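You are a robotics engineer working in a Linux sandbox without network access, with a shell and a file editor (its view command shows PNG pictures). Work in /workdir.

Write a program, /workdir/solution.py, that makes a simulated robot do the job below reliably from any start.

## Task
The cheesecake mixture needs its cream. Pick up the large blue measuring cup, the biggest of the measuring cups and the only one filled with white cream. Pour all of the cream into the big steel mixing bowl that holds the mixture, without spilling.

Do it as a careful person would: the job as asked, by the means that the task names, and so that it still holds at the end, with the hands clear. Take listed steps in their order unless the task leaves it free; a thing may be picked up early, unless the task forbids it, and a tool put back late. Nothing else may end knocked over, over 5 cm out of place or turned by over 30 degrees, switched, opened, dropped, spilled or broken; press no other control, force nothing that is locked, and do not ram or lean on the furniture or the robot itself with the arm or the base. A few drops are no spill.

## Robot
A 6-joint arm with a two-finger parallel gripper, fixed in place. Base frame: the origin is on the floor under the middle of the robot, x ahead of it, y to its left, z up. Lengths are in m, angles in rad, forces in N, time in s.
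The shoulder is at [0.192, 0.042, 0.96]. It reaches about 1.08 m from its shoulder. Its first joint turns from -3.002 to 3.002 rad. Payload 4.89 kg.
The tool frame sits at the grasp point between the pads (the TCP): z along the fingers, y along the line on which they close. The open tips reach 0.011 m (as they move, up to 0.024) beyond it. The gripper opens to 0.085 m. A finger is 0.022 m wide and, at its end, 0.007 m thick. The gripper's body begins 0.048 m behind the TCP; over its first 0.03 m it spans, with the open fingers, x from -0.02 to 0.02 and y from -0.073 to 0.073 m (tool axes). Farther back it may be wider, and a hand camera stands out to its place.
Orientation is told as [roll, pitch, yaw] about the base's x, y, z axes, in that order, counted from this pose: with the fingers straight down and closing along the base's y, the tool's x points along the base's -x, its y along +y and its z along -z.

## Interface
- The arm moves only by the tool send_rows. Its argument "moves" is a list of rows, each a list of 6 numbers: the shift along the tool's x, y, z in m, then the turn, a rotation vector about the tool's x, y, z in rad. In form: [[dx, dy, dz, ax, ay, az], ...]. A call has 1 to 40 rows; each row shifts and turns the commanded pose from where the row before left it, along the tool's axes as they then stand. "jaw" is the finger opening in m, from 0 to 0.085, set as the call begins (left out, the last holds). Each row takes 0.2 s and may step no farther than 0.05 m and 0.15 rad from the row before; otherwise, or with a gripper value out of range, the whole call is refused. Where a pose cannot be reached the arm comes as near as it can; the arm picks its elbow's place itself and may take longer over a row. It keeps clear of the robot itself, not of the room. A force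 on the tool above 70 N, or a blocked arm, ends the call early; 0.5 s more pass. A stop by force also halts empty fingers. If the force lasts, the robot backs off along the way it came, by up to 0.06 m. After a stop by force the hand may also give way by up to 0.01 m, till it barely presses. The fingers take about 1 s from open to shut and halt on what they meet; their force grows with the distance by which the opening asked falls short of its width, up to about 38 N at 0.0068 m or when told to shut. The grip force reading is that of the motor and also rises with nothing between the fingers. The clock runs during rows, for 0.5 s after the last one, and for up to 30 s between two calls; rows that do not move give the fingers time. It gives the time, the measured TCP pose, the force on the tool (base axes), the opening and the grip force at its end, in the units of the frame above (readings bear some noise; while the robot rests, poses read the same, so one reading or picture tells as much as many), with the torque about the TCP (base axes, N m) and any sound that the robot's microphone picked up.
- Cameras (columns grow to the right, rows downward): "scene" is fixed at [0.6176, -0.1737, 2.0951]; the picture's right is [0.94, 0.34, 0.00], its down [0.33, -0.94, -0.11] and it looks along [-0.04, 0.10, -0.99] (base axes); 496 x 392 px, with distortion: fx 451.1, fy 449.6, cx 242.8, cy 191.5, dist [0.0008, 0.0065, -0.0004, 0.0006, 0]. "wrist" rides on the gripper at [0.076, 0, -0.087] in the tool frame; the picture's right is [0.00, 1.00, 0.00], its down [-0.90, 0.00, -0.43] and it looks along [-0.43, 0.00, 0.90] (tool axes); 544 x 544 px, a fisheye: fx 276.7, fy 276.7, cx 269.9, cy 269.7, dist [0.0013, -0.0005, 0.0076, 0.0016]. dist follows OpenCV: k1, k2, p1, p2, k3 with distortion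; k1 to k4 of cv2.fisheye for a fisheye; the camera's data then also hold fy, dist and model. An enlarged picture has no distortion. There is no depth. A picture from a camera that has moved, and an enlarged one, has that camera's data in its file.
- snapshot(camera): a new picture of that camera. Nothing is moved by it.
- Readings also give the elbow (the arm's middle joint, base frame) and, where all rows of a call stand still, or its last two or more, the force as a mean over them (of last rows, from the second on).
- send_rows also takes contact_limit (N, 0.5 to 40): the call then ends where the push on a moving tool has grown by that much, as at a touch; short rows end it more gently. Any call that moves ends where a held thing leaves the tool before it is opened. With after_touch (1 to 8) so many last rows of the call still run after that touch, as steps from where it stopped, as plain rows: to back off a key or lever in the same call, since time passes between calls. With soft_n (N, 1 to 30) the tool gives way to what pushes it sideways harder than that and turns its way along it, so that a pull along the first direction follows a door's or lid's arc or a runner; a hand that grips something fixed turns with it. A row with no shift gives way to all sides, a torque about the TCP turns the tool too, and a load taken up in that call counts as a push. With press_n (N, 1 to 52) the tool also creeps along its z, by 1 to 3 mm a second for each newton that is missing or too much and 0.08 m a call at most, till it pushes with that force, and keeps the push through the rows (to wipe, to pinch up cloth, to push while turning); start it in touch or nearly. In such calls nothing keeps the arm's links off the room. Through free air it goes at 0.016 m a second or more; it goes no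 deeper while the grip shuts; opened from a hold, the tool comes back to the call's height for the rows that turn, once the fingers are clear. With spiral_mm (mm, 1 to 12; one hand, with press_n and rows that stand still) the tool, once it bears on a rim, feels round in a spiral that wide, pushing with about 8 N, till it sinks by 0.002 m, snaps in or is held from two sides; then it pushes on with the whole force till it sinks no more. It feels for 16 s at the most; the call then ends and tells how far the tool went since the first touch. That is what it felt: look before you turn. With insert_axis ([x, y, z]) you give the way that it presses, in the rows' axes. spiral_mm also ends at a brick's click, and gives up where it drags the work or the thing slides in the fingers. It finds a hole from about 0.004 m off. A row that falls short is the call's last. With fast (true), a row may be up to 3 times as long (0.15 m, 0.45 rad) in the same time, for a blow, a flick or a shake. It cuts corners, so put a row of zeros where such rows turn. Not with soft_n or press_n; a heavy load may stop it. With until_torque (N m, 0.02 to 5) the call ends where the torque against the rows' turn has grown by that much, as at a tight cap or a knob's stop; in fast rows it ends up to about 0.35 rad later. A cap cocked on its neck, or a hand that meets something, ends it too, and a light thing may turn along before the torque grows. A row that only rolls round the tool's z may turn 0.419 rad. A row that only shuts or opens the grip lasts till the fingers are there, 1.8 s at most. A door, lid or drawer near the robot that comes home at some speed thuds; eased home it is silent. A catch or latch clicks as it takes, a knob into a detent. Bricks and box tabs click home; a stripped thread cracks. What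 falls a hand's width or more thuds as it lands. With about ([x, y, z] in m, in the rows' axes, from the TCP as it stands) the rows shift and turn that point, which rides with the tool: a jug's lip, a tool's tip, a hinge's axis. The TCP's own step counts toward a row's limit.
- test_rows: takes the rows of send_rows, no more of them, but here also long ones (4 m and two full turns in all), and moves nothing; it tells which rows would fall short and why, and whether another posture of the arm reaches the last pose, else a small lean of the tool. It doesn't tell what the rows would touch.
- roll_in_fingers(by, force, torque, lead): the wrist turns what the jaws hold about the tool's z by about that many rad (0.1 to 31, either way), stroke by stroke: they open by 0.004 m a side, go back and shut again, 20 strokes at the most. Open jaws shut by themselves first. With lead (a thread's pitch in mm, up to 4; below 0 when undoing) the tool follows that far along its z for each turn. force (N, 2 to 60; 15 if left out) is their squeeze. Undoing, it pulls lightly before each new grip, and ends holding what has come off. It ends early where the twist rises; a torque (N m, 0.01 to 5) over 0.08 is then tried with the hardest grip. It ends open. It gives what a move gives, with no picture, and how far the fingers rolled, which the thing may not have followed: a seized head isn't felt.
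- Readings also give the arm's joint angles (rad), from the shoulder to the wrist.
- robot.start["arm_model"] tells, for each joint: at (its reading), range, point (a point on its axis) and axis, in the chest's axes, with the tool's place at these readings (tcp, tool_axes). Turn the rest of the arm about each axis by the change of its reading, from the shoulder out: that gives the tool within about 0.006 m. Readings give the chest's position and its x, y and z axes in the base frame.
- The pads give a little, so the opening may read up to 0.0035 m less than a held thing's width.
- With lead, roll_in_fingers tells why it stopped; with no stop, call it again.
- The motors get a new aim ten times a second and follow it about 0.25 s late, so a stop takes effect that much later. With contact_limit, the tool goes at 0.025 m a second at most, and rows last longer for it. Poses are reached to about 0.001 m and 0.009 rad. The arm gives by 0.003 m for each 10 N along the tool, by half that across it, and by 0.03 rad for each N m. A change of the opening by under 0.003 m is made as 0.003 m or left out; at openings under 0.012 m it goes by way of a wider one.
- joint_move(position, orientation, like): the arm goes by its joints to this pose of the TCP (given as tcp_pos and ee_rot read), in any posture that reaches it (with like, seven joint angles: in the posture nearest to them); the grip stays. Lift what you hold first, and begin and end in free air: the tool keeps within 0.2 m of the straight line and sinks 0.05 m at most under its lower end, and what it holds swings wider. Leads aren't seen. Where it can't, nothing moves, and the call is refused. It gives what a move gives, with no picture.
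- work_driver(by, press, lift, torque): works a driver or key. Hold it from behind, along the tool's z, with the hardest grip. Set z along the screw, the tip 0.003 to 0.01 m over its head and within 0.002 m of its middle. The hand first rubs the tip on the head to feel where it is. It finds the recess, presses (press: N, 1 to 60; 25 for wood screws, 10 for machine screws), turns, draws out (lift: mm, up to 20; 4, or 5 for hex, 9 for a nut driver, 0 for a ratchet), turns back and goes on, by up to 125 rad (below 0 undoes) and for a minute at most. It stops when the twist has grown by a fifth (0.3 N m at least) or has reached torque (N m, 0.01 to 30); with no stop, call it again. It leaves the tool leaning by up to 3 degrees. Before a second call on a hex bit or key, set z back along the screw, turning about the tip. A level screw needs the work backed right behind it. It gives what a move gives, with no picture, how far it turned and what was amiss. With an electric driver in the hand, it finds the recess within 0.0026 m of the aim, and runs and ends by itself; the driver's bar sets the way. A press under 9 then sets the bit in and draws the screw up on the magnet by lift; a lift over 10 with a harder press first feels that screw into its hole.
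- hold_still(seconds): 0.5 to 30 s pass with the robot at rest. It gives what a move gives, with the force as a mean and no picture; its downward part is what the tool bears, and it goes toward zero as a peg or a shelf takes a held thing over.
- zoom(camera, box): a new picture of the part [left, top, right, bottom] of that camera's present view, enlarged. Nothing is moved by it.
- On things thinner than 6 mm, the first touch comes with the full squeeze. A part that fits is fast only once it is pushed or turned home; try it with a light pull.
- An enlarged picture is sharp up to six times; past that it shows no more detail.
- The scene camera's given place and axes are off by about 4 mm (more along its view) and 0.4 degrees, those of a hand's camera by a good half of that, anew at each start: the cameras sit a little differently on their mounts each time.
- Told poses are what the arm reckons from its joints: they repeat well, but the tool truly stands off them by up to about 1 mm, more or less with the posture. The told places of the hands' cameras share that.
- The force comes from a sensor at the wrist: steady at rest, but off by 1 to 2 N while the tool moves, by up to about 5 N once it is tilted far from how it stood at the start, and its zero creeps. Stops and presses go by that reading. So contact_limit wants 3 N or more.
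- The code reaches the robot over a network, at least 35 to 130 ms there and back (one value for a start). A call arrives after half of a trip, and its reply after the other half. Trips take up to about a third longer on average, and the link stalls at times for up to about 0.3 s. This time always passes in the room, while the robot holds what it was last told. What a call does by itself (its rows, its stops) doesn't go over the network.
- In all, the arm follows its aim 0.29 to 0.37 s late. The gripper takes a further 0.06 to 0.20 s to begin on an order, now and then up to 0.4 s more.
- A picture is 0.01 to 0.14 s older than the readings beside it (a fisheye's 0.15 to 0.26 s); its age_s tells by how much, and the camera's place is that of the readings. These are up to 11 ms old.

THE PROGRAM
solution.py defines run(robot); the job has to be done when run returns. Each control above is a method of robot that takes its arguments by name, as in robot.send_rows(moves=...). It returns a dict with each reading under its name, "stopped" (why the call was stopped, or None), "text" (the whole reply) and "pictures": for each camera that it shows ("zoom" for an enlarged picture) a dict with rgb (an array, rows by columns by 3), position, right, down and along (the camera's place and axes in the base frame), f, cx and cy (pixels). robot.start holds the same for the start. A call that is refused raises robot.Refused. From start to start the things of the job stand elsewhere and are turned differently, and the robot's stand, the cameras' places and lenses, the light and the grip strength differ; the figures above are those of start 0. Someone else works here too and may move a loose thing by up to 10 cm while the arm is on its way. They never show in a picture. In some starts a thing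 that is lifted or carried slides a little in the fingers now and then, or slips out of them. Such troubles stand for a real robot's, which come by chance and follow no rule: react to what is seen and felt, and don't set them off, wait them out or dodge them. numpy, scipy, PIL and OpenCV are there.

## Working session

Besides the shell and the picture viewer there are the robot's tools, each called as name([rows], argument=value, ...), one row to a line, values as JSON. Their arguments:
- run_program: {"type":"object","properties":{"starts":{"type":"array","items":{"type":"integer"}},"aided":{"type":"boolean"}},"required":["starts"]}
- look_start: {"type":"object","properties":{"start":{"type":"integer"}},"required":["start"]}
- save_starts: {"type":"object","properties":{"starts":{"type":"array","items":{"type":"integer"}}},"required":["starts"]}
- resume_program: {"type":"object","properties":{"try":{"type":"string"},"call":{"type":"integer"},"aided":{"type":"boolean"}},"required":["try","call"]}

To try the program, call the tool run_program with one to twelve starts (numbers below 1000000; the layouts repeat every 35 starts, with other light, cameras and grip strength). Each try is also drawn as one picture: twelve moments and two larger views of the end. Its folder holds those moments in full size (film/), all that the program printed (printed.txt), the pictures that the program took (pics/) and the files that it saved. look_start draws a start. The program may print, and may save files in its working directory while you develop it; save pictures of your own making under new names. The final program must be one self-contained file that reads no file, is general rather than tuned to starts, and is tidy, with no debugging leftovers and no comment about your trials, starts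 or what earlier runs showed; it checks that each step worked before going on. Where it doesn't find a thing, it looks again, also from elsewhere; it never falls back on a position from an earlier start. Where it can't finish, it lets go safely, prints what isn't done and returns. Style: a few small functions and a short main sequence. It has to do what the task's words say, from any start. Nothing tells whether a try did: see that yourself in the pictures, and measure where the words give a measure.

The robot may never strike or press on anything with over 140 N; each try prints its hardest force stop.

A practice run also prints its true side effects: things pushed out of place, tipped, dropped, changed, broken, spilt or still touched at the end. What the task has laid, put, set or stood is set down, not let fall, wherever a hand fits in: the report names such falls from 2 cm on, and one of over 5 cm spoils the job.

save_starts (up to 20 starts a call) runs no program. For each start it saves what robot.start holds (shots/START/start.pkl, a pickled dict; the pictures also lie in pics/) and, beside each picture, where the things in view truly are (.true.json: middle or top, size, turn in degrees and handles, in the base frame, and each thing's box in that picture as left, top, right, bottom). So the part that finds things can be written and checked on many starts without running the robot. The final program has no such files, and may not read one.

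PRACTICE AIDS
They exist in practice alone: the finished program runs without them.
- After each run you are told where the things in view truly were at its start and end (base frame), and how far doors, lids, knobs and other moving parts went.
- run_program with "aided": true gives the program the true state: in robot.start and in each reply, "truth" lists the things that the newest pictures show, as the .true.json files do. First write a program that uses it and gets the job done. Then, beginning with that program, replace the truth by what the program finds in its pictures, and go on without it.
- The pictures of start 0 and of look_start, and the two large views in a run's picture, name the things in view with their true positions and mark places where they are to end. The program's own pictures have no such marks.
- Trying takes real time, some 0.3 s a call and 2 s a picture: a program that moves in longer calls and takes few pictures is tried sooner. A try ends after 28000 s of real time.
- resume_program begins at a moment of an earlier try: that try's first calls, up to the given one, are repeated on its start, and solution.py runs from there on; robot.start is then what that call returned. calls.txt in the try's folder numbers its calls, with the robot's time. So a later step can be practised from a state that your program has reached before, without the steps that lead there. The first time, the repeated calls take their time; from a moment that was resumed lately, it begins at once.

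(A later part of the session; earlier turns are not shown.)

View /tmp/m0.png

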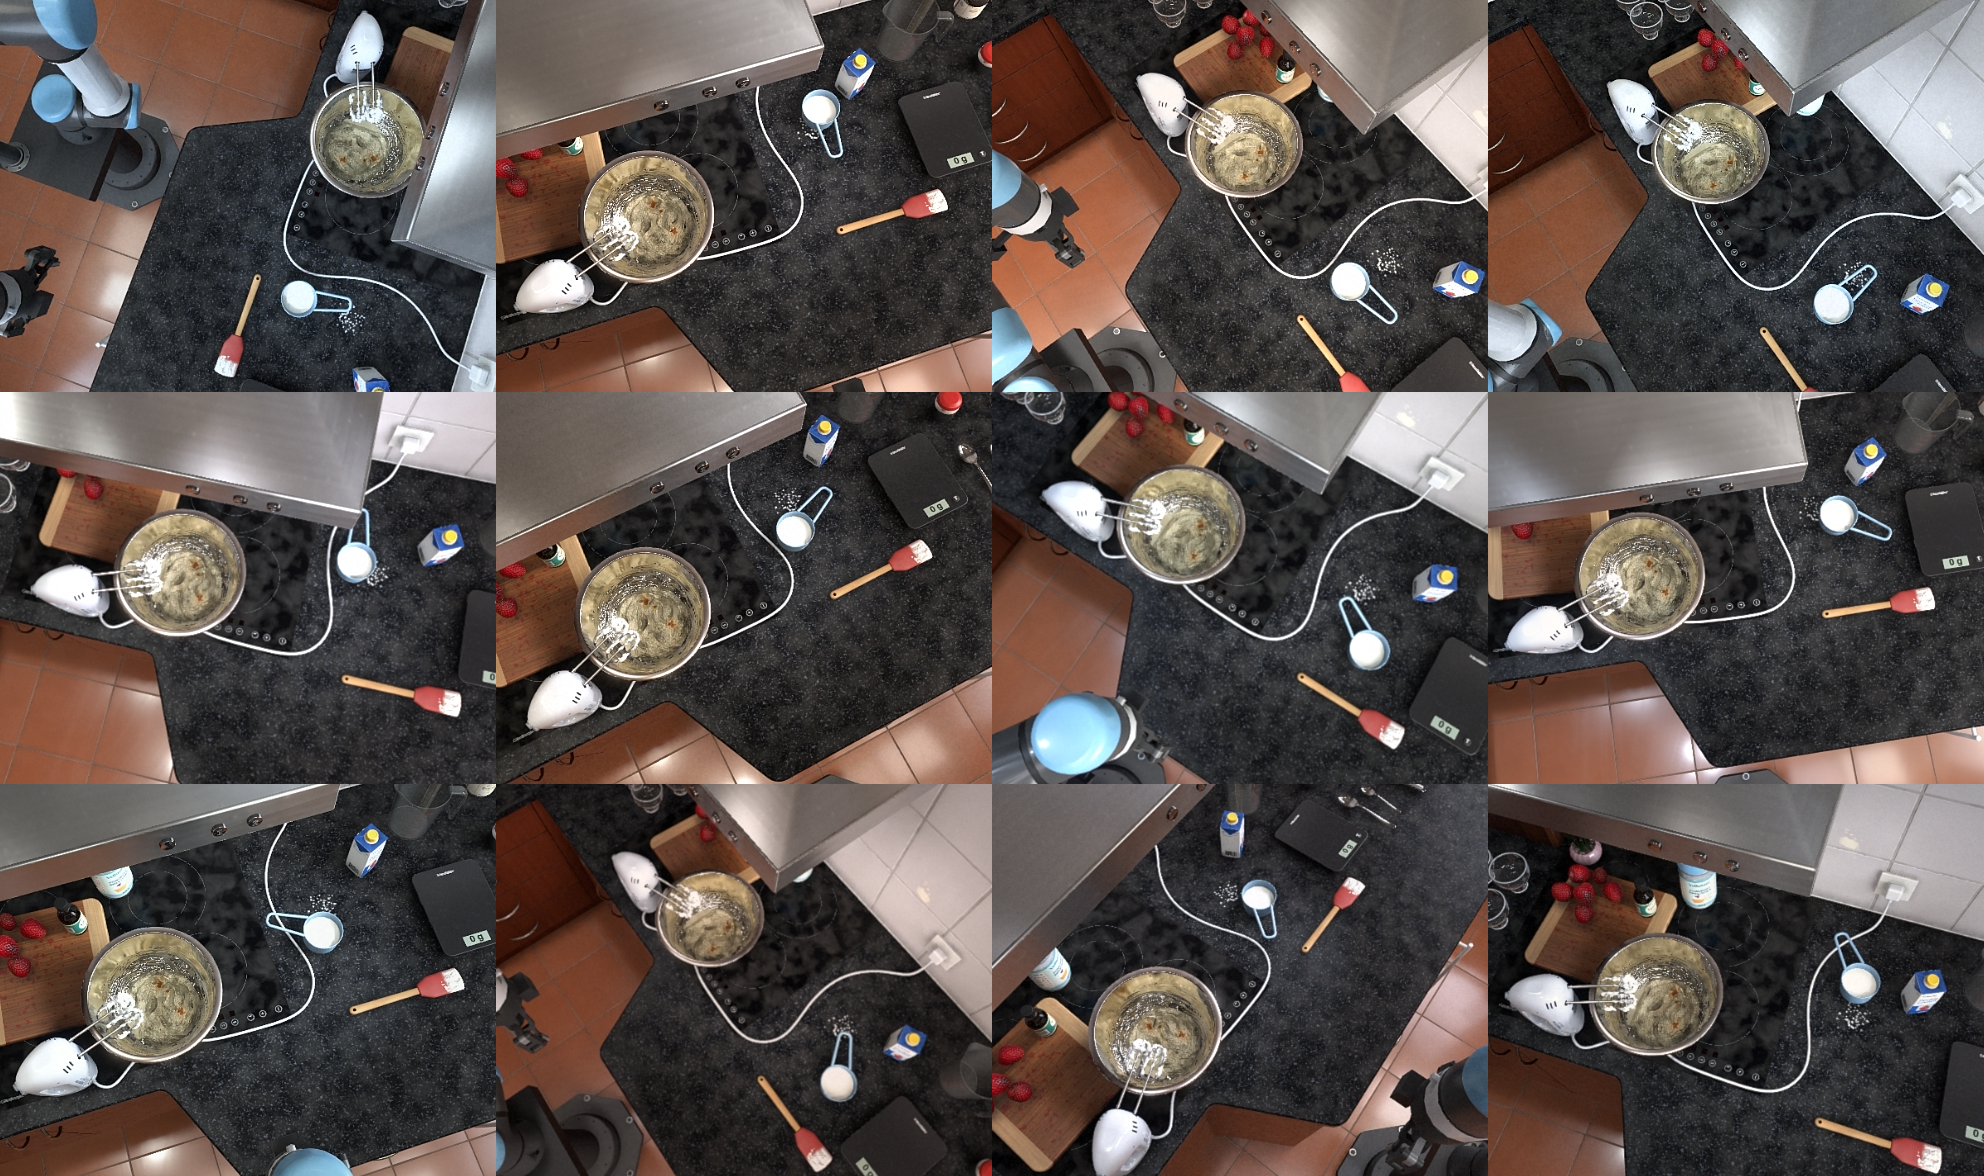

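View /tmp/m1.png

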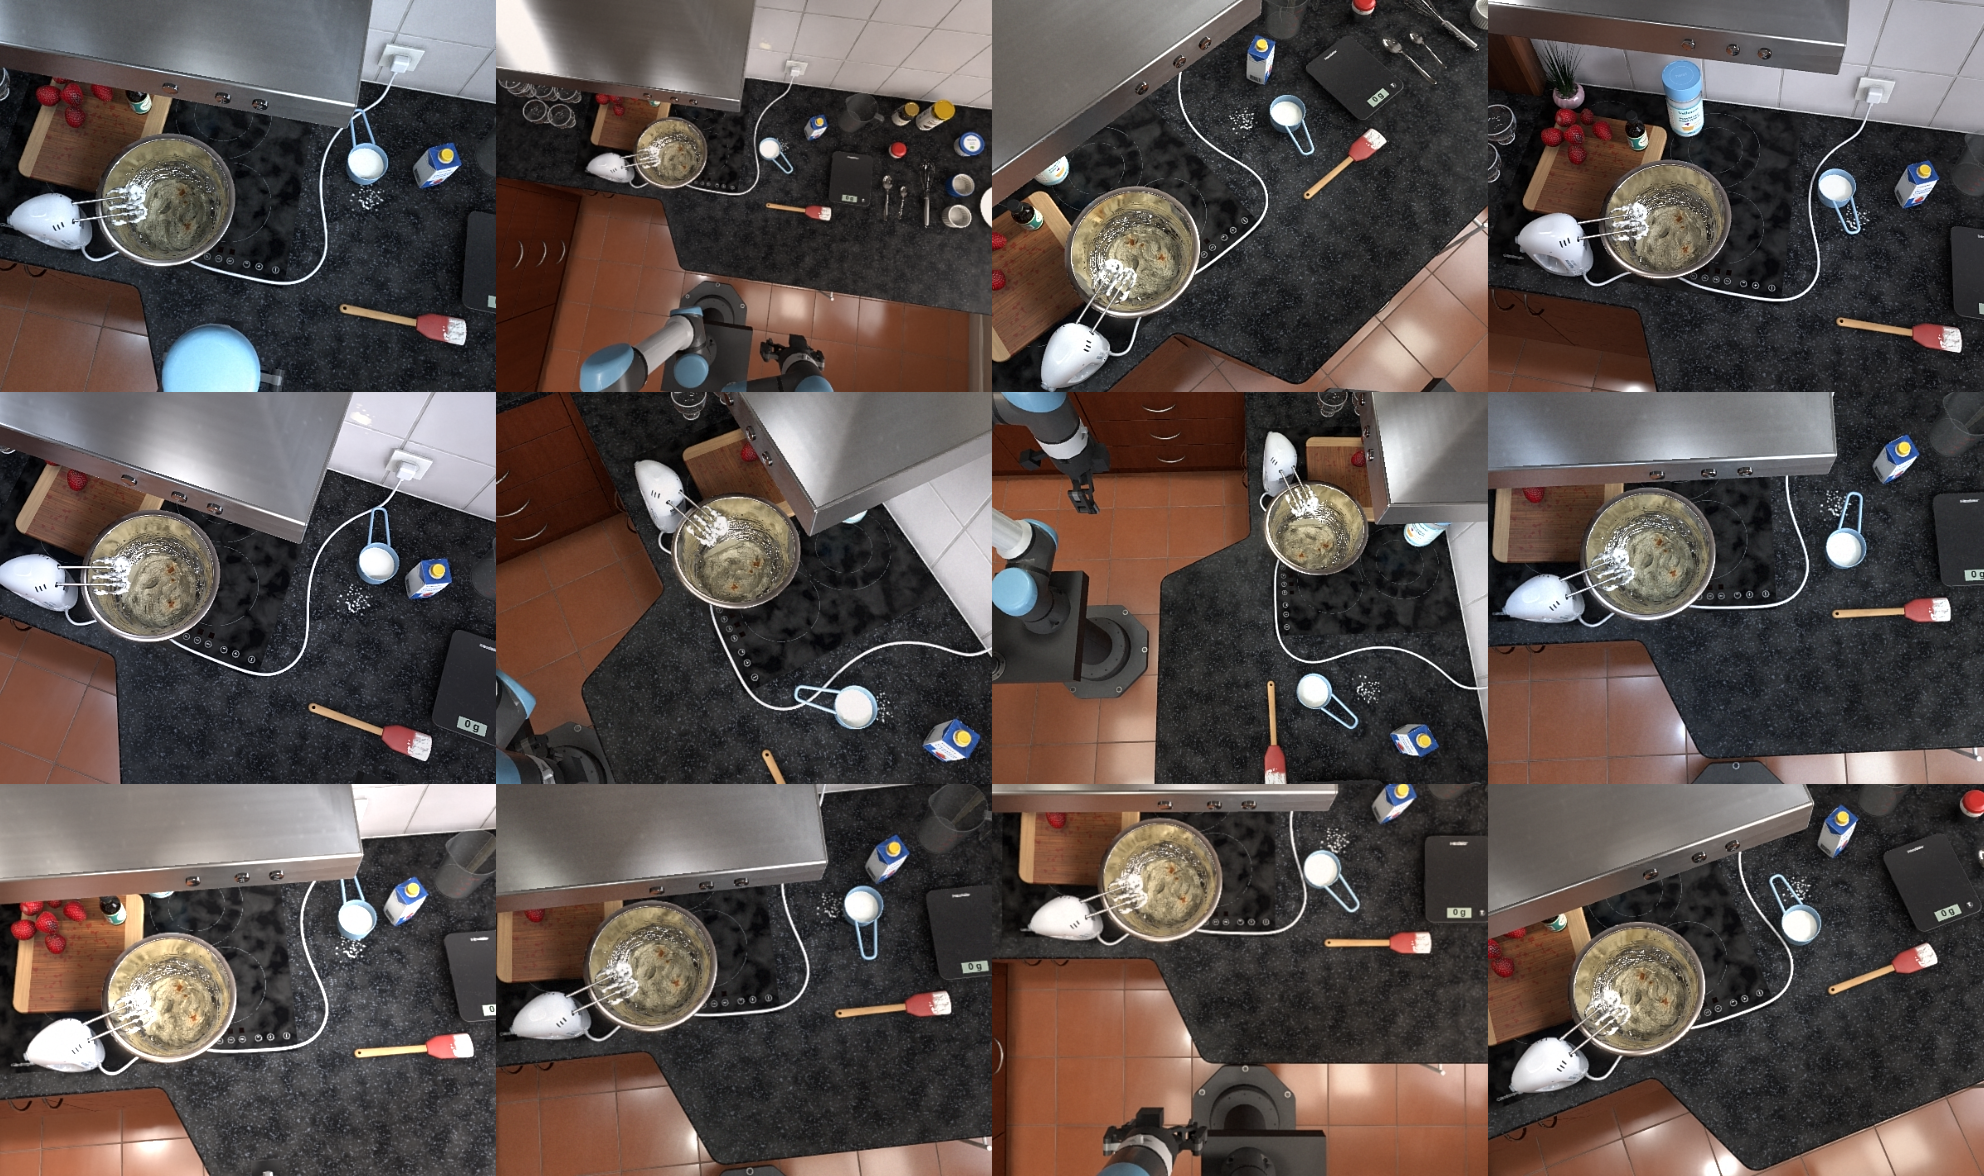

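View /tmp/m2.png

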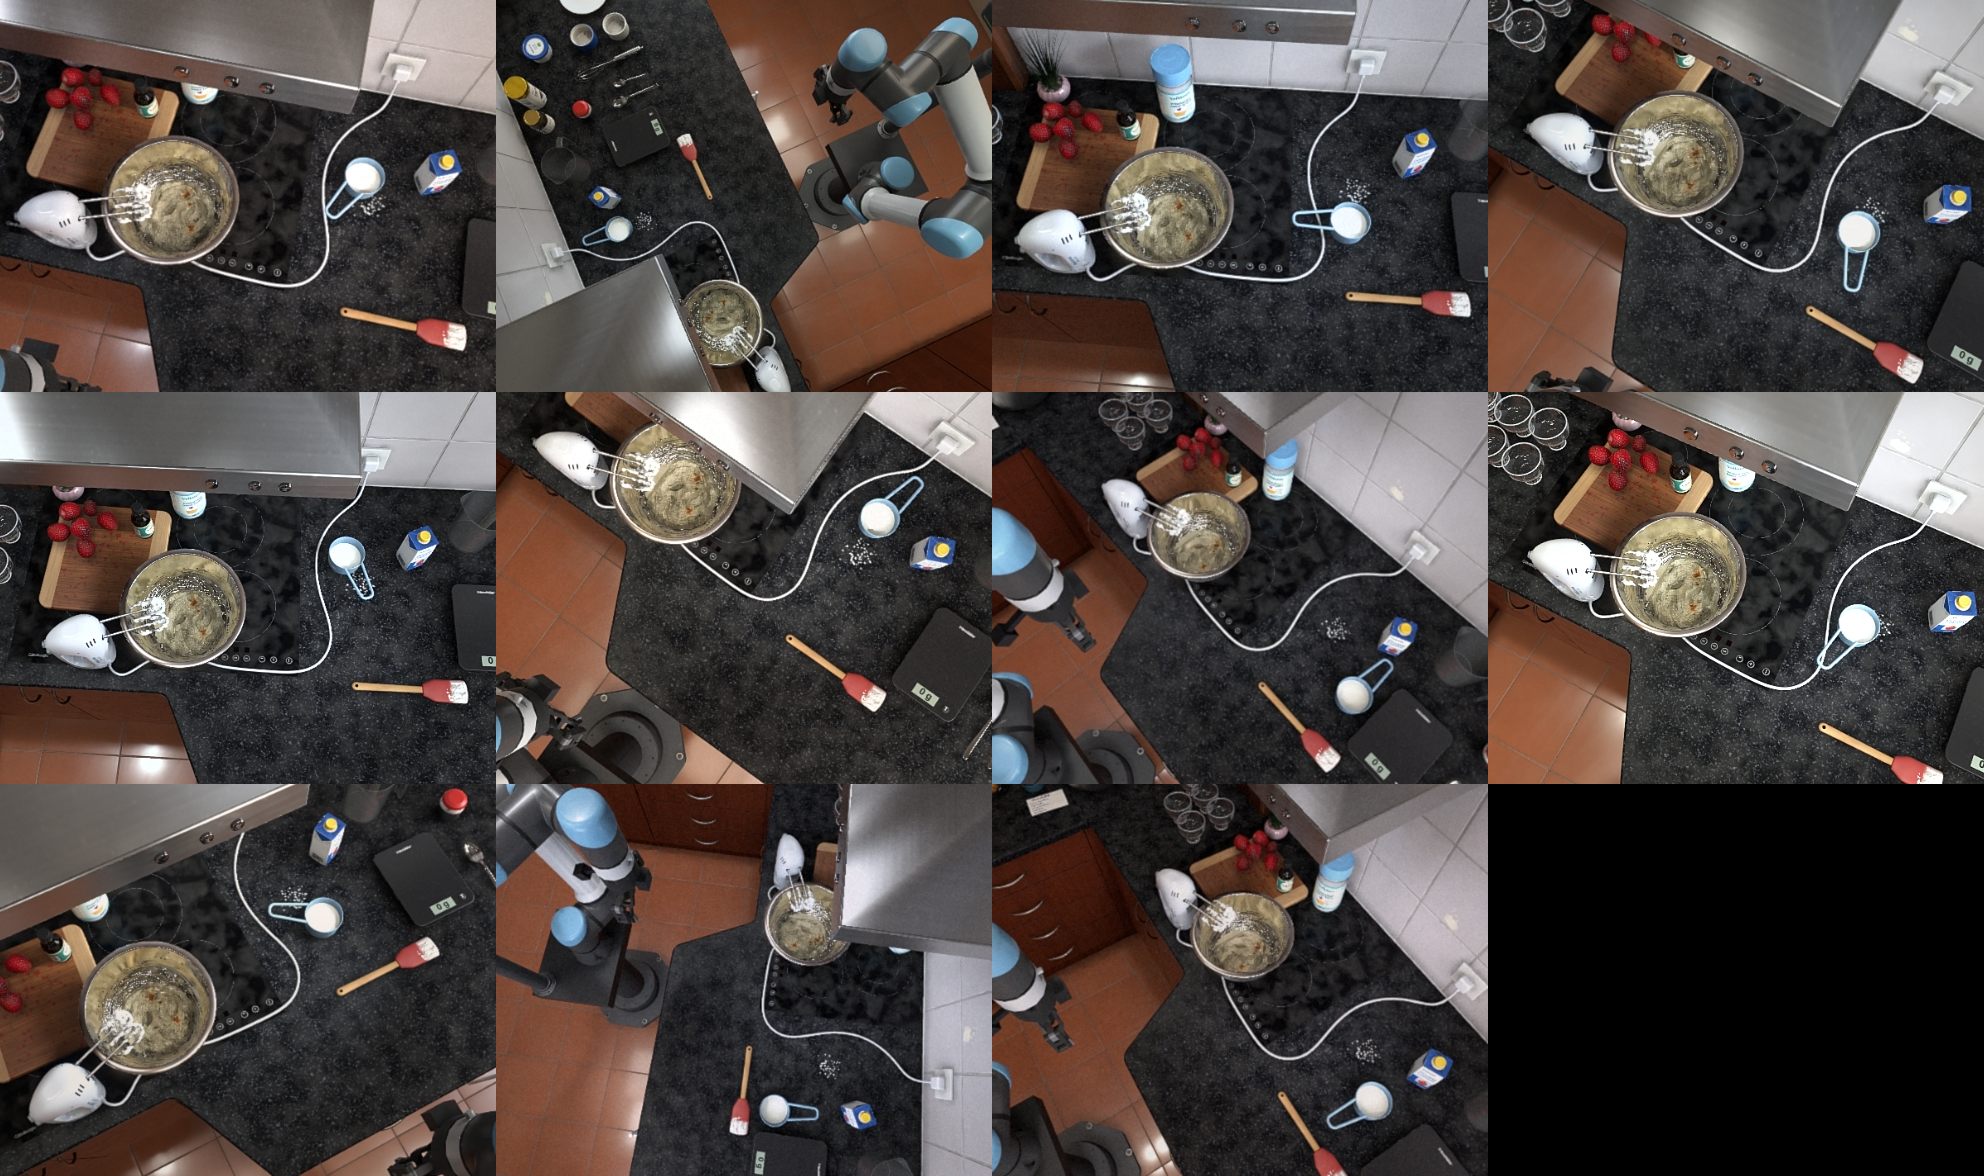

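```bash
cd /workdir; cat > solution.py <<'EOF'
import numpy as np, pickle
from scipy.spatial.transform import Rotation as Rot
DOWN=np.diag([-1.,1,-1])
def pose(r): return np.array(r['tcp_pos']), Rot.from_euler('xyz',r['ee_rot']).as_matrix()@DOWN
def go(robot,st,p1,R1,**kw):
    p,R=pose(st)
    rv=Rot.from_matrix(R.T@R1).as_rotvec()
    n=int(max(np.linalg.norm(p1-p)/0.04,np.linalg.norm(rv)/0.12))+1
    rows=[];pp,RR=p,R
    for i in range(1,n+1):
        pn=p+(p1-p)*i/n; Rn=R@Rot.from_rotvec(rv*i/n).as_matrix()
        rows.append([*map(float,RR.T@(pn-pp)),*map(float,Rot.from_matrix(RR.T@Rn).as_rotvec())]); pp,RR=pn,Rn
    r=robot.send_rows(moves=rows+[[0.]*6]*2,**kw)
    print(r['text'], list(r.keys()), list(r['pictures']))
    return r
def run(robot):
    st=robot.start
    print(st['truth'])
    cup=[t for t in st['truth'] if t['name']=='measuring cup'][0]
    yaw=np.radians(cup['yaw']); h=np.array([np.cos(yaw),np.sin(yaw),0]); c=np.array(cup['centre'])
    out=[]
    b=cup['box']; 
    z=robot.zoom(camera='scene',box=[b[0]-10,b[1]-10,b[2]+10,b[3]+10]); out.append(z); print(z['text'])
    def ori(yaw,tilt): return Rot.from_euler('z',yaw).as_matrix()@Rot.from_euler('y',-tilt).as_matrix()@DOWN
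    st=go(robot,st,c+[-0.02,0,0.22],ori(0,0)); out.append(st)
    out.append(robot.snapshot(camera='wrist'))
    st=go(robot,st,c+[0.02,0,0.08],ori(0,0)); out.append(st)
    out.append(robot.snapshot(camera='wrist'))
    st=go(robot,st,c+[-0.1,0,0.2],ori(0,0.3)); out.append(st)
    st=go(robot,st,c+[-0.12,0.04,0.05],ori(0,0.6)); out.append(st)
    out.append(robot.snapshot(camera='wrist'))
    out.append(robot.zoom(camera='wrist',box=[150,150,400,400]))
    pickle.dump(out,open('out.pkl','wb'))
EOF
```

```text
(no output)
```

run_program(starts=[2], aided=true)

```text
start 2: the program crashed; ended at 0 s after 0 calls; force stops 0; side effects: none; picture: runs/003_start2/film.png
truly, at the start (base frame, m): measuring cup middle [0.791, -0.248, 0.928], turned -80.0 degrees; steel mixing bowl middle [0.773, 0.204, 0.973], turned -90.0 degrees; beater middle [0.706, 0.309, 1.057], turned 19.0 degrees
truly, at the end (base frame, m): measuring cup middle [0.791, -0.248, 0.928], turned -80.0 degrees; steel mixing bowl middle [0.773, 0.204, 0.973], turned -90.0 degrees; beater middle [0.706, 0.309, 1.057], turned 19.0 degrees
[{'name': 'measuring cup', 'centre': [0.791, -0.248, 0.928], 'size': [0.179, 0.09, 0.055], 'yaw': -80.0, 'tilt': 0, 'foot_top_z': [0.9, 0.955]}, {'name': 'steel mixing bowl', 'centre': [0.773, 0.204, 0.973], 'size': [0.285, 0.285, 0.139], 'yaw': -90.0, 'tilt': 0, 'foot_top_z': [0.903, 1.042]}, {'name': 'beater', 'centre': [0.706, 0.309, 1.057], 'size': [0.05, 0.05, 0.166], 'yaw': 19.0, 'tilt': 90, 'foot_top_z': [1.023, 1.091]}]
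Traceback (most recent call last):
  File "solution.py", line 22, in run
    b=cup['box'];
      ~~~^^^^^^^
KeyError: 'box'
```

```bash
cd /workdir; sed -i "s/b=cup\['box'\]; /b=[335,260,410,328]/" solution.py
```

```text
(no output)
```

run_program(starts=[2], aided=true)

```text
start 2: the program ran to its end; ended at 12 s after 9 calls; force stops 0; side effects: none; picture: runs/004_start2/film.png
truly, at the start (base frame, m): measuring cup middle [0.791, -0.248, 0.928], turned -80.0 degrees; steel mixing bowl middle [0.773, 0.204, 0.973], turned -90.0 degrees; beater middle [0.706, 0.309, 1.057], turned 19.0 degrees
truly, at the end (base frame, m): measuring cup middle [0.791, -0.248, 0.928], turned -80.0 degrees; steel mixing bowl middle [0.773, 0.204, 0.973], turned -90.0 degrees; silicone spatula middle [0.64, -0.33, 0.906], turned -90.0 degrees; hob power key middle [0.694, -0.045, 0.903], slid to -0.0 (shut 0.0, open 0.002); hob plus key middle [0.694, -0.008, 0.903], slid to -0.0 (shut 0.0, open 0.002); hob minus key middle [0.694, 0.02, 0.903], slid to -0.0 (shut 0.0, open 0.002); mixer cord middle [0.83, -0.016, 0.909]; back right ring key middle [0.694, 0.057, 0.903], slid to -0.0 (shut 0.0, open 0.002); front right ring key middle [0.694, 0.083, 0.903], slid to -0.0 (shut 0.0, open 0.002); back left ring key middle [0.694, 0.109, 0.903], slid to -0.0 (shut 0.0, open 0.002); double cream carton middle [0.98, -0.35, 0.966], turned -65.0 degrees; lid middle [0.98, -0.35, 1.031], turned -65.0 degrees; front left ring key middle [0.694, 0.135, 0.903], slid to -0.0 (shut 0.0, open 0.002); kitchen scale middle [0.8, -0.53, 0.909], turned -90.0 degrees; kitchen scale tare button middle [0.714, -0.585, 0.919], slid to -0.0 (shut 0.0, open 0.002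)
truly, parts that move: hob power key slides from 0 (shut) to 2 (open) mm: -0 at the start, -0 to -0 on the way, -0 at the end; hob plus key slides from 0 (shut) to 2 (open) mm: -0 at the start, -0 to -0 on the way, -0 at the end; hob minus key slides from 0 (shut) to 2 (open) mm: -0 at the start, -0 to -0 on the way, -0 at the end; back right ring key slides from 0 (shut) to 2 (open) mm: -0 at the start, -0 to -0 on the way, -0 at the end; kitchen scale tare button slides from 0 (shut) to 2 (open) mm: -0 at the start, -0 to -0 on the way, -0 at the end; front right ring key slides from 0 (shut) to 2 (open) mm: -0 at the start, -0 to -0 on the way, -0 at the end; back left ring key slides from 0 (shut) to 2 (open) mm: -0 at the start, -0 to -0 on the way, -0 at the end; front left ring key slides from 0 (shut) to 2 (open) mm: -0 at the start, -0 to -0 on the way, -0 at the end
1, -2.443]
chest position: [0.0001, -0.0001, 0.9599]
chest axes: [[1.0, 0.0, 0.0], [0.0, 1.0, 0.0], [0.0, 0.0, 1.0]] ['stopped', 'text', 'time', 'tcp_pos', 'ee_rot', 'ft_force', 'mean force', 'wrist_torque', 'grip_width', 'gripper_force', 'joint angles', 'elbow', "joints allow a turn about the tool's z of", 'chest position', 'chest axes', 'truth', 'pictures'] []
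time: 6.9
tcp_pos: [0.8109, -0.2479, 1.0083]
ee_rot: [0.0, 0.0, 0.0]
ft_force: [0.5, 0.1, 0.6]
mean force: [0.63, 0.23, -0.02]
wrist_torque: [-0.04, 0.06, 0.02]
grip_width: 0.085
gripper_force: 0.0
joint angles: [-0.489, 0.745, 0.0, 0.881, 1.627, 1.571, -0.489]
elbow: [0.3179, -0.1289, 1.2721]
joints allow a turn about the tool's z of: [3.491, -2.443]
chest position: [0.0001, -0.0001, 0.9599]
chest axes: [[1.0, 0.0, 0.0], [0.0, 1.0, 0.0], [0.0, 0.0, 1.0]] ['stopped', 'text', 'time', 'tcp_pos', 'ee_rot', 'ft_force', 'mean force', 'wrist_torque', 'grip_width', 'gripper_force', 'joint angles', 'elbow', "joints allow a turn about the tool's z of", 'chest position', 'chest axes', 'truth', 'pictures'] []
time: 9.3
tcp_pos: [0.691, -0.248, 1.1282]
ee_rot: [0.002, -0.302, -0.002]
ft_force: [0.6, 0.3, 0.4]
mean force: [0.16, 0.55, 0.59]
wrist_torque: [-0.07, 0.07, -0.02]
grip_width: 0.085
gripper_force: 0.0
joint angles: [-0.639, 0.26, 0.0, 1.401, 1.906, 1.393, -0.614]
elbow: [0.152, -0.0599, 1.371]
joints allow a turn about the tool's z of: [3.665, -2.443]
chest position: [0.0001, -0.0001, 0.9599]
chest axes: [[1.0, 0.0, 0.0], [0.0, 1.0, 0.0], [0.0, 0.0, 1.0]] ['stopped', 'text', 'time', 'tcp_pos', 'ee_rot', 'ft_force', 'mean force', 'wrist_torque', 'grip_width', 'gripper_force', 'joint angles', 'elbow', "joints allow a turn about the tool's z of", 'chest position', 'chest axes', 'truth', 'pictures'] []
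time: 11.3
tcp_pos: [0.6702, -0.2079, 0.9775]
ee_rot: [-0.007, -0.599, 0.002]
ft_force: [0.5, 0.7, 1.6]
mean force: [0.65, 0.78, 1.35]
wrist_torque: [-0.14, 0.19, -0.07]
grip_width: 0.085
gripper_force: 0.0
joint angles: [-0.674, 0.244, 0.0, 1.991, 2.728, 1.216, -0.583]
elbow: [0.1452, -0.059, 1.3718]
joints allow a turn about the tool's z of: [3.491, -2.443]
chest position: [0.0001, -0.0001, 0.9599]
chest axes: [[1.0, 0.0, 0.0], [0.0, 1.0, 0.0], [0.0, 0.0, 1.0]] ['stopped', 'text', 'time', 'tcp_pos', 'ee_rot', 'ft_force', 'mean force', 'wrist_torque', 'grip_width', 'gripper_force', 'joint angles', 'elbow', "joints allow a turn about the tool's z of", 'chest position', 'chest axes', 'truth', 'pictures'] []
```

```bash
cd /workdir; ls -R runs/004_start2; cat runs/004_start2/calls.txt; python3 -c "
import pickle
from PIL import Image
o=pickle.load(open('runs/004_start2/out.pkl','rb'))
ims=[]
seen={}
for r in o:
    for t in r.get('truth',[]): seen[t['name']]=t
    for c,p in r['pictures'].items():
        print(c,list(r.keys()),{a:(b if a!='rgb' else b.shape) for a,b in p.items()}); ims.append(p['rgb'])
for t in seen.values(): 
    if 'size' in t: print(t)
M=Image.new('RGB',(544*3,544*2))
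for j,im in enumerate(ims): M.paste(Image.fromarray(im).resize((544,544*im.shape[0]//im.shape[1])),(j%3*544,j//3*544))
M.save('/tmp/a.png')
"
```

```text
runs/004_start2:
calls.txt
film
film.png
out.pkl
pics
printed.txt
solution.py

runs/004_start2/film:
00_0s.png
01_0s.png
02_0s.png
03_7s.png
04_7s.png
05_7s.png
06_7s.png
07_7s.png
08_7s.png
09_12s.png
10_12s.png
11_12s.png

runs/004_start2/pics:
000_scene.json
000_scene.png
000_wrist.json
000_wrist.png
001_zoom.json
001_zoom.png
003_wrist.json
003_wrist.png
006_wrist.json
006_wrist.png
009_wrist.json
009_wrist.png
010_zoom.json
010_zoom.png
1 0.1 s zoom
2 4.5 s send_rows
3 4.7 s snapshot
4 6.9 s send_rows
5 7.0 s snapshot
6 9.3 s send_rows
7 11.3 s send_rows
8 11.5 s snapshot
9 11.6 s zoom
zoom ['stopped', 'text', '4.39 times; it has an f, cx and cy of its own', 'truth', 'pictures'] {'position': array([ 0.4837, -0.1635,  2.0655]), 'right': array([ 0.8032, -0.5957,  0.    ]), 'down': array([-0.5668, -0.7641, -0.308 ]), 'along': array([ 0.1835,  0.2474, -0.9514]), 'f': 2046.8, 'cx': -321.4, 'cy': -257.7, 'age_s': 0.111, 'rgb': (388, 496, 3)}
wrist ['stopped', 'text', 'taken', 'truth', 'pictures'] {'position': array([ 0.695 , -0.2472,  1.2355]), 'right': array([1.0e-04, 1.0e+00, 1.1e-03]), 'down': array([ 9.032e-01, -5.000e-04,  4.295e-01]), 'along': array([ 4.295e-01,  9.000e-04, -9.032e-01]), 'f': 276.7, 'cx': 269.9, 'cy': 269.7, 'fy': 276.7, 'dist': array([ 0.0013, -0.0005,  0.0076,  0.0016]), 'model': 'fisheye', 'age_s': 0.195, 'rgb': (544, 544, 3)}
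wrist ['stopped', 'text', 'taken', 'truth', 'pictures'] {'position': array([ 0.7353, -0.2476,  1.0956]), 'right': array([-2.0e-04,  1.0e+00,  1.4e-03]), 'down': array([ 9.032e-01, -5.000e-04,  4.292e-01]), 'along': array([ 0.4292,  0.0013, -0.9032]), 'f': 276.7, 'cx': 269.9, 'cy': 269.7, 'fy': 276.7, 'dist': array([ 0.0013, -0.0005,  0.0076,  0.0016]), 'model': 'fisheye', 'age_s': 0.195, 'rgb': (544, 544, 3)}
wrist ['stopped', 'text', 'taken', 'truth', 'pictures'] {'position': array([ 0.5585, -0.2075,  1.0074]), 'right': array([ 5.e-04,  1.e+00, -4.e-03]), 'down': array([0.5044, 0.0032, 0.8634]), 'along': array([ 0.8634, -0.0025, -0.5044]), 'f': 276.7, 'cx': 269.9, 'cy': 269.7, 'fy': 276.7, 'dist': array([ 0.0013, -0.0005,  0.0076,  0.0016]), 'model': 'fisheye', 'age_s': 0.176, 'rgb': (544, 544, 3)}
zoom ['stopped', 'text', '1.86 times; it has an f, cx and cy of its own', 'truth', 'pictures'] {'position': array([ 0.5585, -0.2075,  1.0074]), 'right': array([ 5.e-04,  1.e+00, -4.e-03]), 'down': array([0.5045, 0.0032, 0.8634]), 'along': array([ 0.8634, -0.0025, -0.5045]), 'f': 514.5, 'cx': 258.8, 'cy': 258.4, 'age_s': 0.189, 'rgb': (544, 544, 3)}
{'name': 'measuring cup', 'centre': [0.791, -0.248, 0.928], 'size': [0.179, 0.09, 0.055], 'yaw': -80.0, 'tilt': 0, 'foot_top_z': [0.9, 0.955]}
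{'name': 'steel mixing bowl', 'centre': [0.773, 0.204, 0.973], 'size': [0.285, 0.285, 0.139], 'yaw': -90.0, 'tilt': 0, 'foot_top_z': [0.903, 1.042]}
{'name': 'beater', 'centre': [0.706, 0.309, 1.057], 'size': [0.05, 0.05, 0.166], 'yaw': 19.0, 'tilt': 90, 'foot_top_z': [1.023, 1.091]}
{'name': 'lid', 'centre': [0.98, -0.35, 1.031], 'size': [0.027, 0.027, 0.011], 'yaw': -65.0, 'tilt': 0, 'foot_top_z': [1.025, 1.036]}
{'name': 'double cream carton', 'centre': [0.98, -0.35, 0.966], 'size': [0.057, 0.057, 0.133], 'yaw': -65.0, 'tilt': 0, 'foot_top_z': [0.9, 1.033]}
{'name': 'silicone spatula', 'centre': [0.64, -0.33, 0.906], 'size': [0.266, 0.054, 0.013], 'yaw': -90.0, 'tilt': 0, 'foot_top_z': [0.9, 0.913], 'handles': [[0.64, -0.281, 0.907]]}
{'name': 'kitchen scale', 'centre': [0.8, -0.53, 0.909], 'size': [0.17, 0.22, 0.018], 'yaw': -90.0, 'tilt': 0, 'foot_top_z': [0.9, 0.918]}
{'name': 'mixer plug', 'centre': [1.188, -0.23, 1.03], 'size': [0.036, 0.04, 0.043], 'yaw': -90.0, 'tilt': 90, 'foot_top_z': [1.01, 1.05]}
{'name': 'measuring jug', 'centre': [1.05, -0.52, 0.972], 'size': [0.173, 0.12, 0.145], 'yaw': -110.0, 'tilt': 0, 'foot_top_z': [0.9, 1.045], 'handles': [[1.022, -0.596, 0.98]]}
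```

View /tmp/a.png

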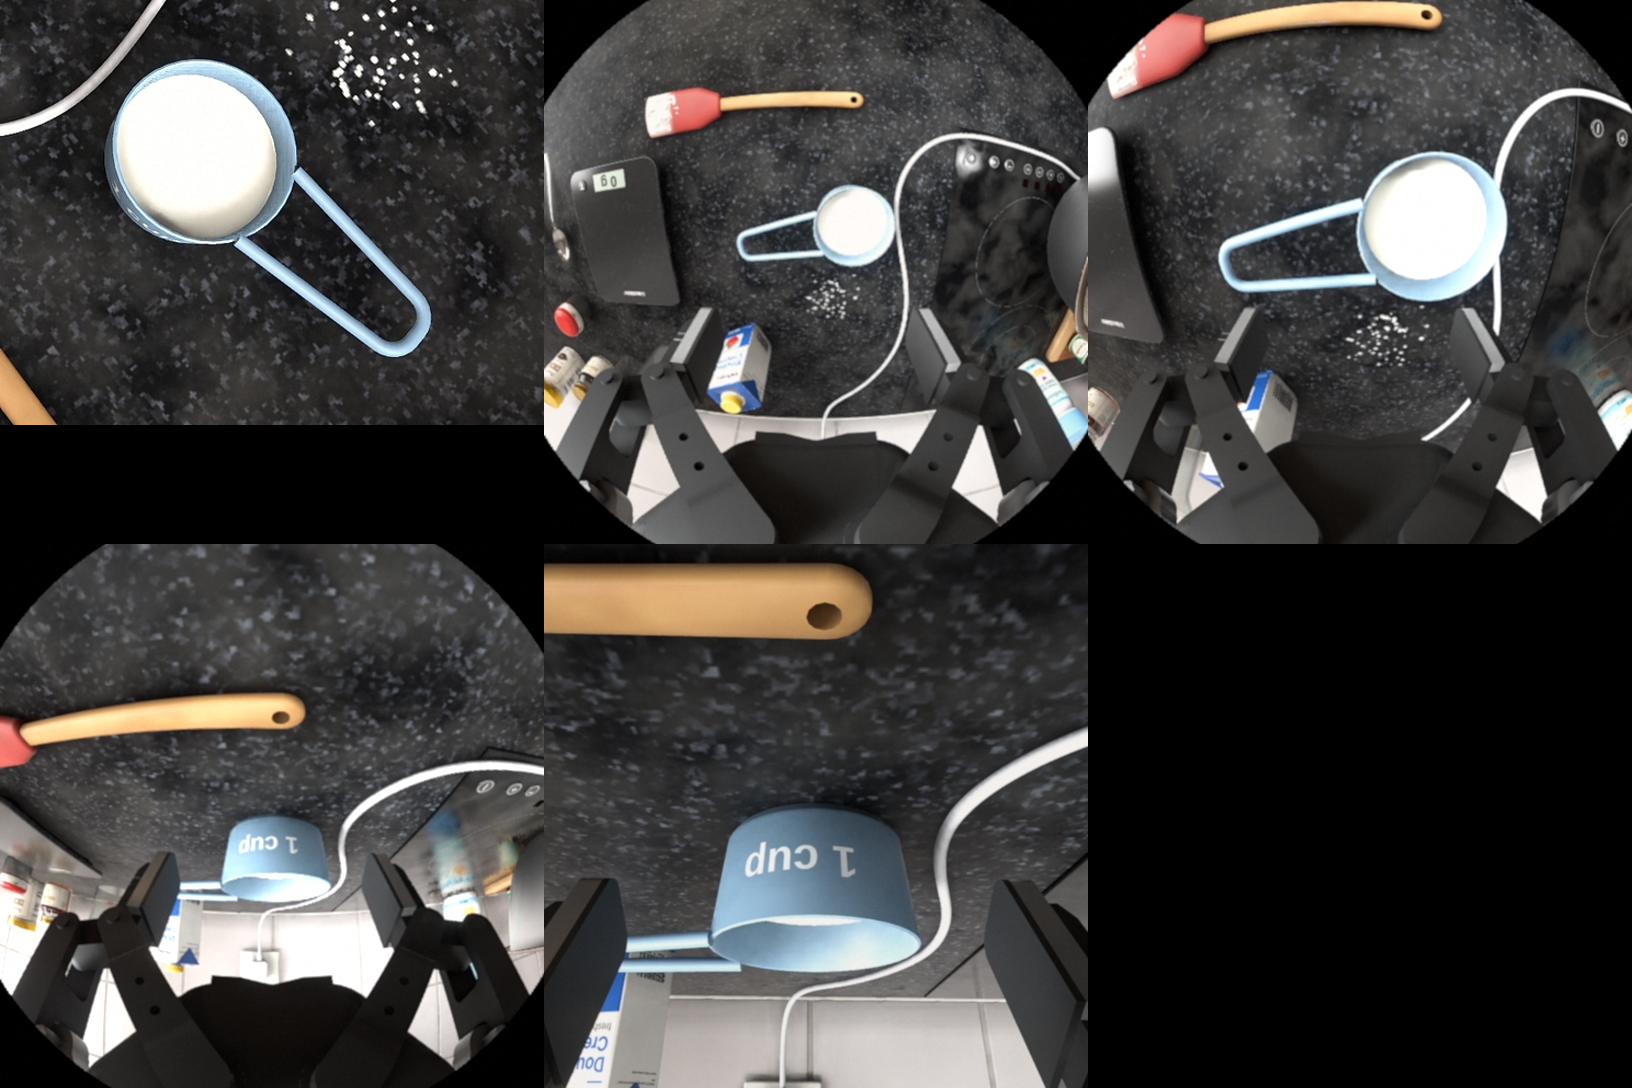

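```bash
cd /workdir; mkdir -p dev; cat > dev/cam.py <<'EOF'
import numpy as np, cv2
def project(pic,P):
    d=np.asarray(P,float)-pic['position']
    x,y,z=d@pic['right'],d@pic['down'],d@pic['along']
    k=pic.get('dist')
    if pic.get('model')=='fisheye':
        r=np.hypot(x,y)+1e-12; t=np.arctan2(r,z)
        s=t*(1+k[0]*t**2+k[1]*t**4+k[2]*t**6+k[3]*t**8)/r
        u,v=x*s,y*s
    else:
        u,v=x/z,y/z
        if k is not None:
            r2=u*u+v*v; s=1+k[0]*r2+k[1]*r2**2+k[4]*r2**3
            u,v=u*s+2*k[2]*u*v+k[3]*(r2+2*u*u), v*s+k[2]*(r2+2*v*v)+2*k[3]*u*v
    return np.stack([pic['f']*u+pic['cx'],pic.get('fy',pic['f'])*v+pic['cy']],-1)
EOF
cat > dev/m1.py <<'EOF'
import pickle,sys; sys.path.insert(0,'dev')
from cam import *
from PIL import Image
o=pickle.load(open('runs/004_start2/out.pkl','rb'))
pics=[p for r in o for p in r['pictures'].values()]
yaw=np.radians(-80); h=np.array([np.cos(yaw),np.sin(yaw),0]); n=np.array([-h[1],h[0],0]); c=np.array([0.791,-0.248,0])-0.0445*h
a,b=np.meshgrid(np.arange(-0.06,0.15,0.00025),np.arange(-0.06,0.06,0.00025))
ims=[]
for p in pics[:3]:
    P=c+a[...,None]*h+b[...,None]*n+[0,0,0.952]
    uv=project(p,P).astype(np.float32)
    im=cv2.remap(p['rgb'],uv[...,0],uv[...,1],cv2.INTER_CUBIC)
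    im[::40,::4]=(255,0,0); im[::4,::40]=(255,0,0)
    ims.append(im)
p=pics[4]
v=c-p['position']; v[2]=0; v/=np.linalg.norm(v); s=np.array([-v[1],v[0],0])
P=c+(a[...,None]-0.04)*s+(0.93-b[...,None])*np.array([0,0,1])
uv=project(p,P).astype(np.float32)
im=cv2.remap(p['rgb'],uv[...,0],uv[...,1],cv2.INTER_CUBIC)
im[::40,::4]=(255,0,0); im[::4,::40]=(255,0,0)
ims.append(im)
Image.fromarray(np.vstack([np.hstack(ims[:2]),np.hstack(ims[2:])])).save('/tmp/a.png')
EOF
python3 dev/m1.py
```

```text
(no output)
```

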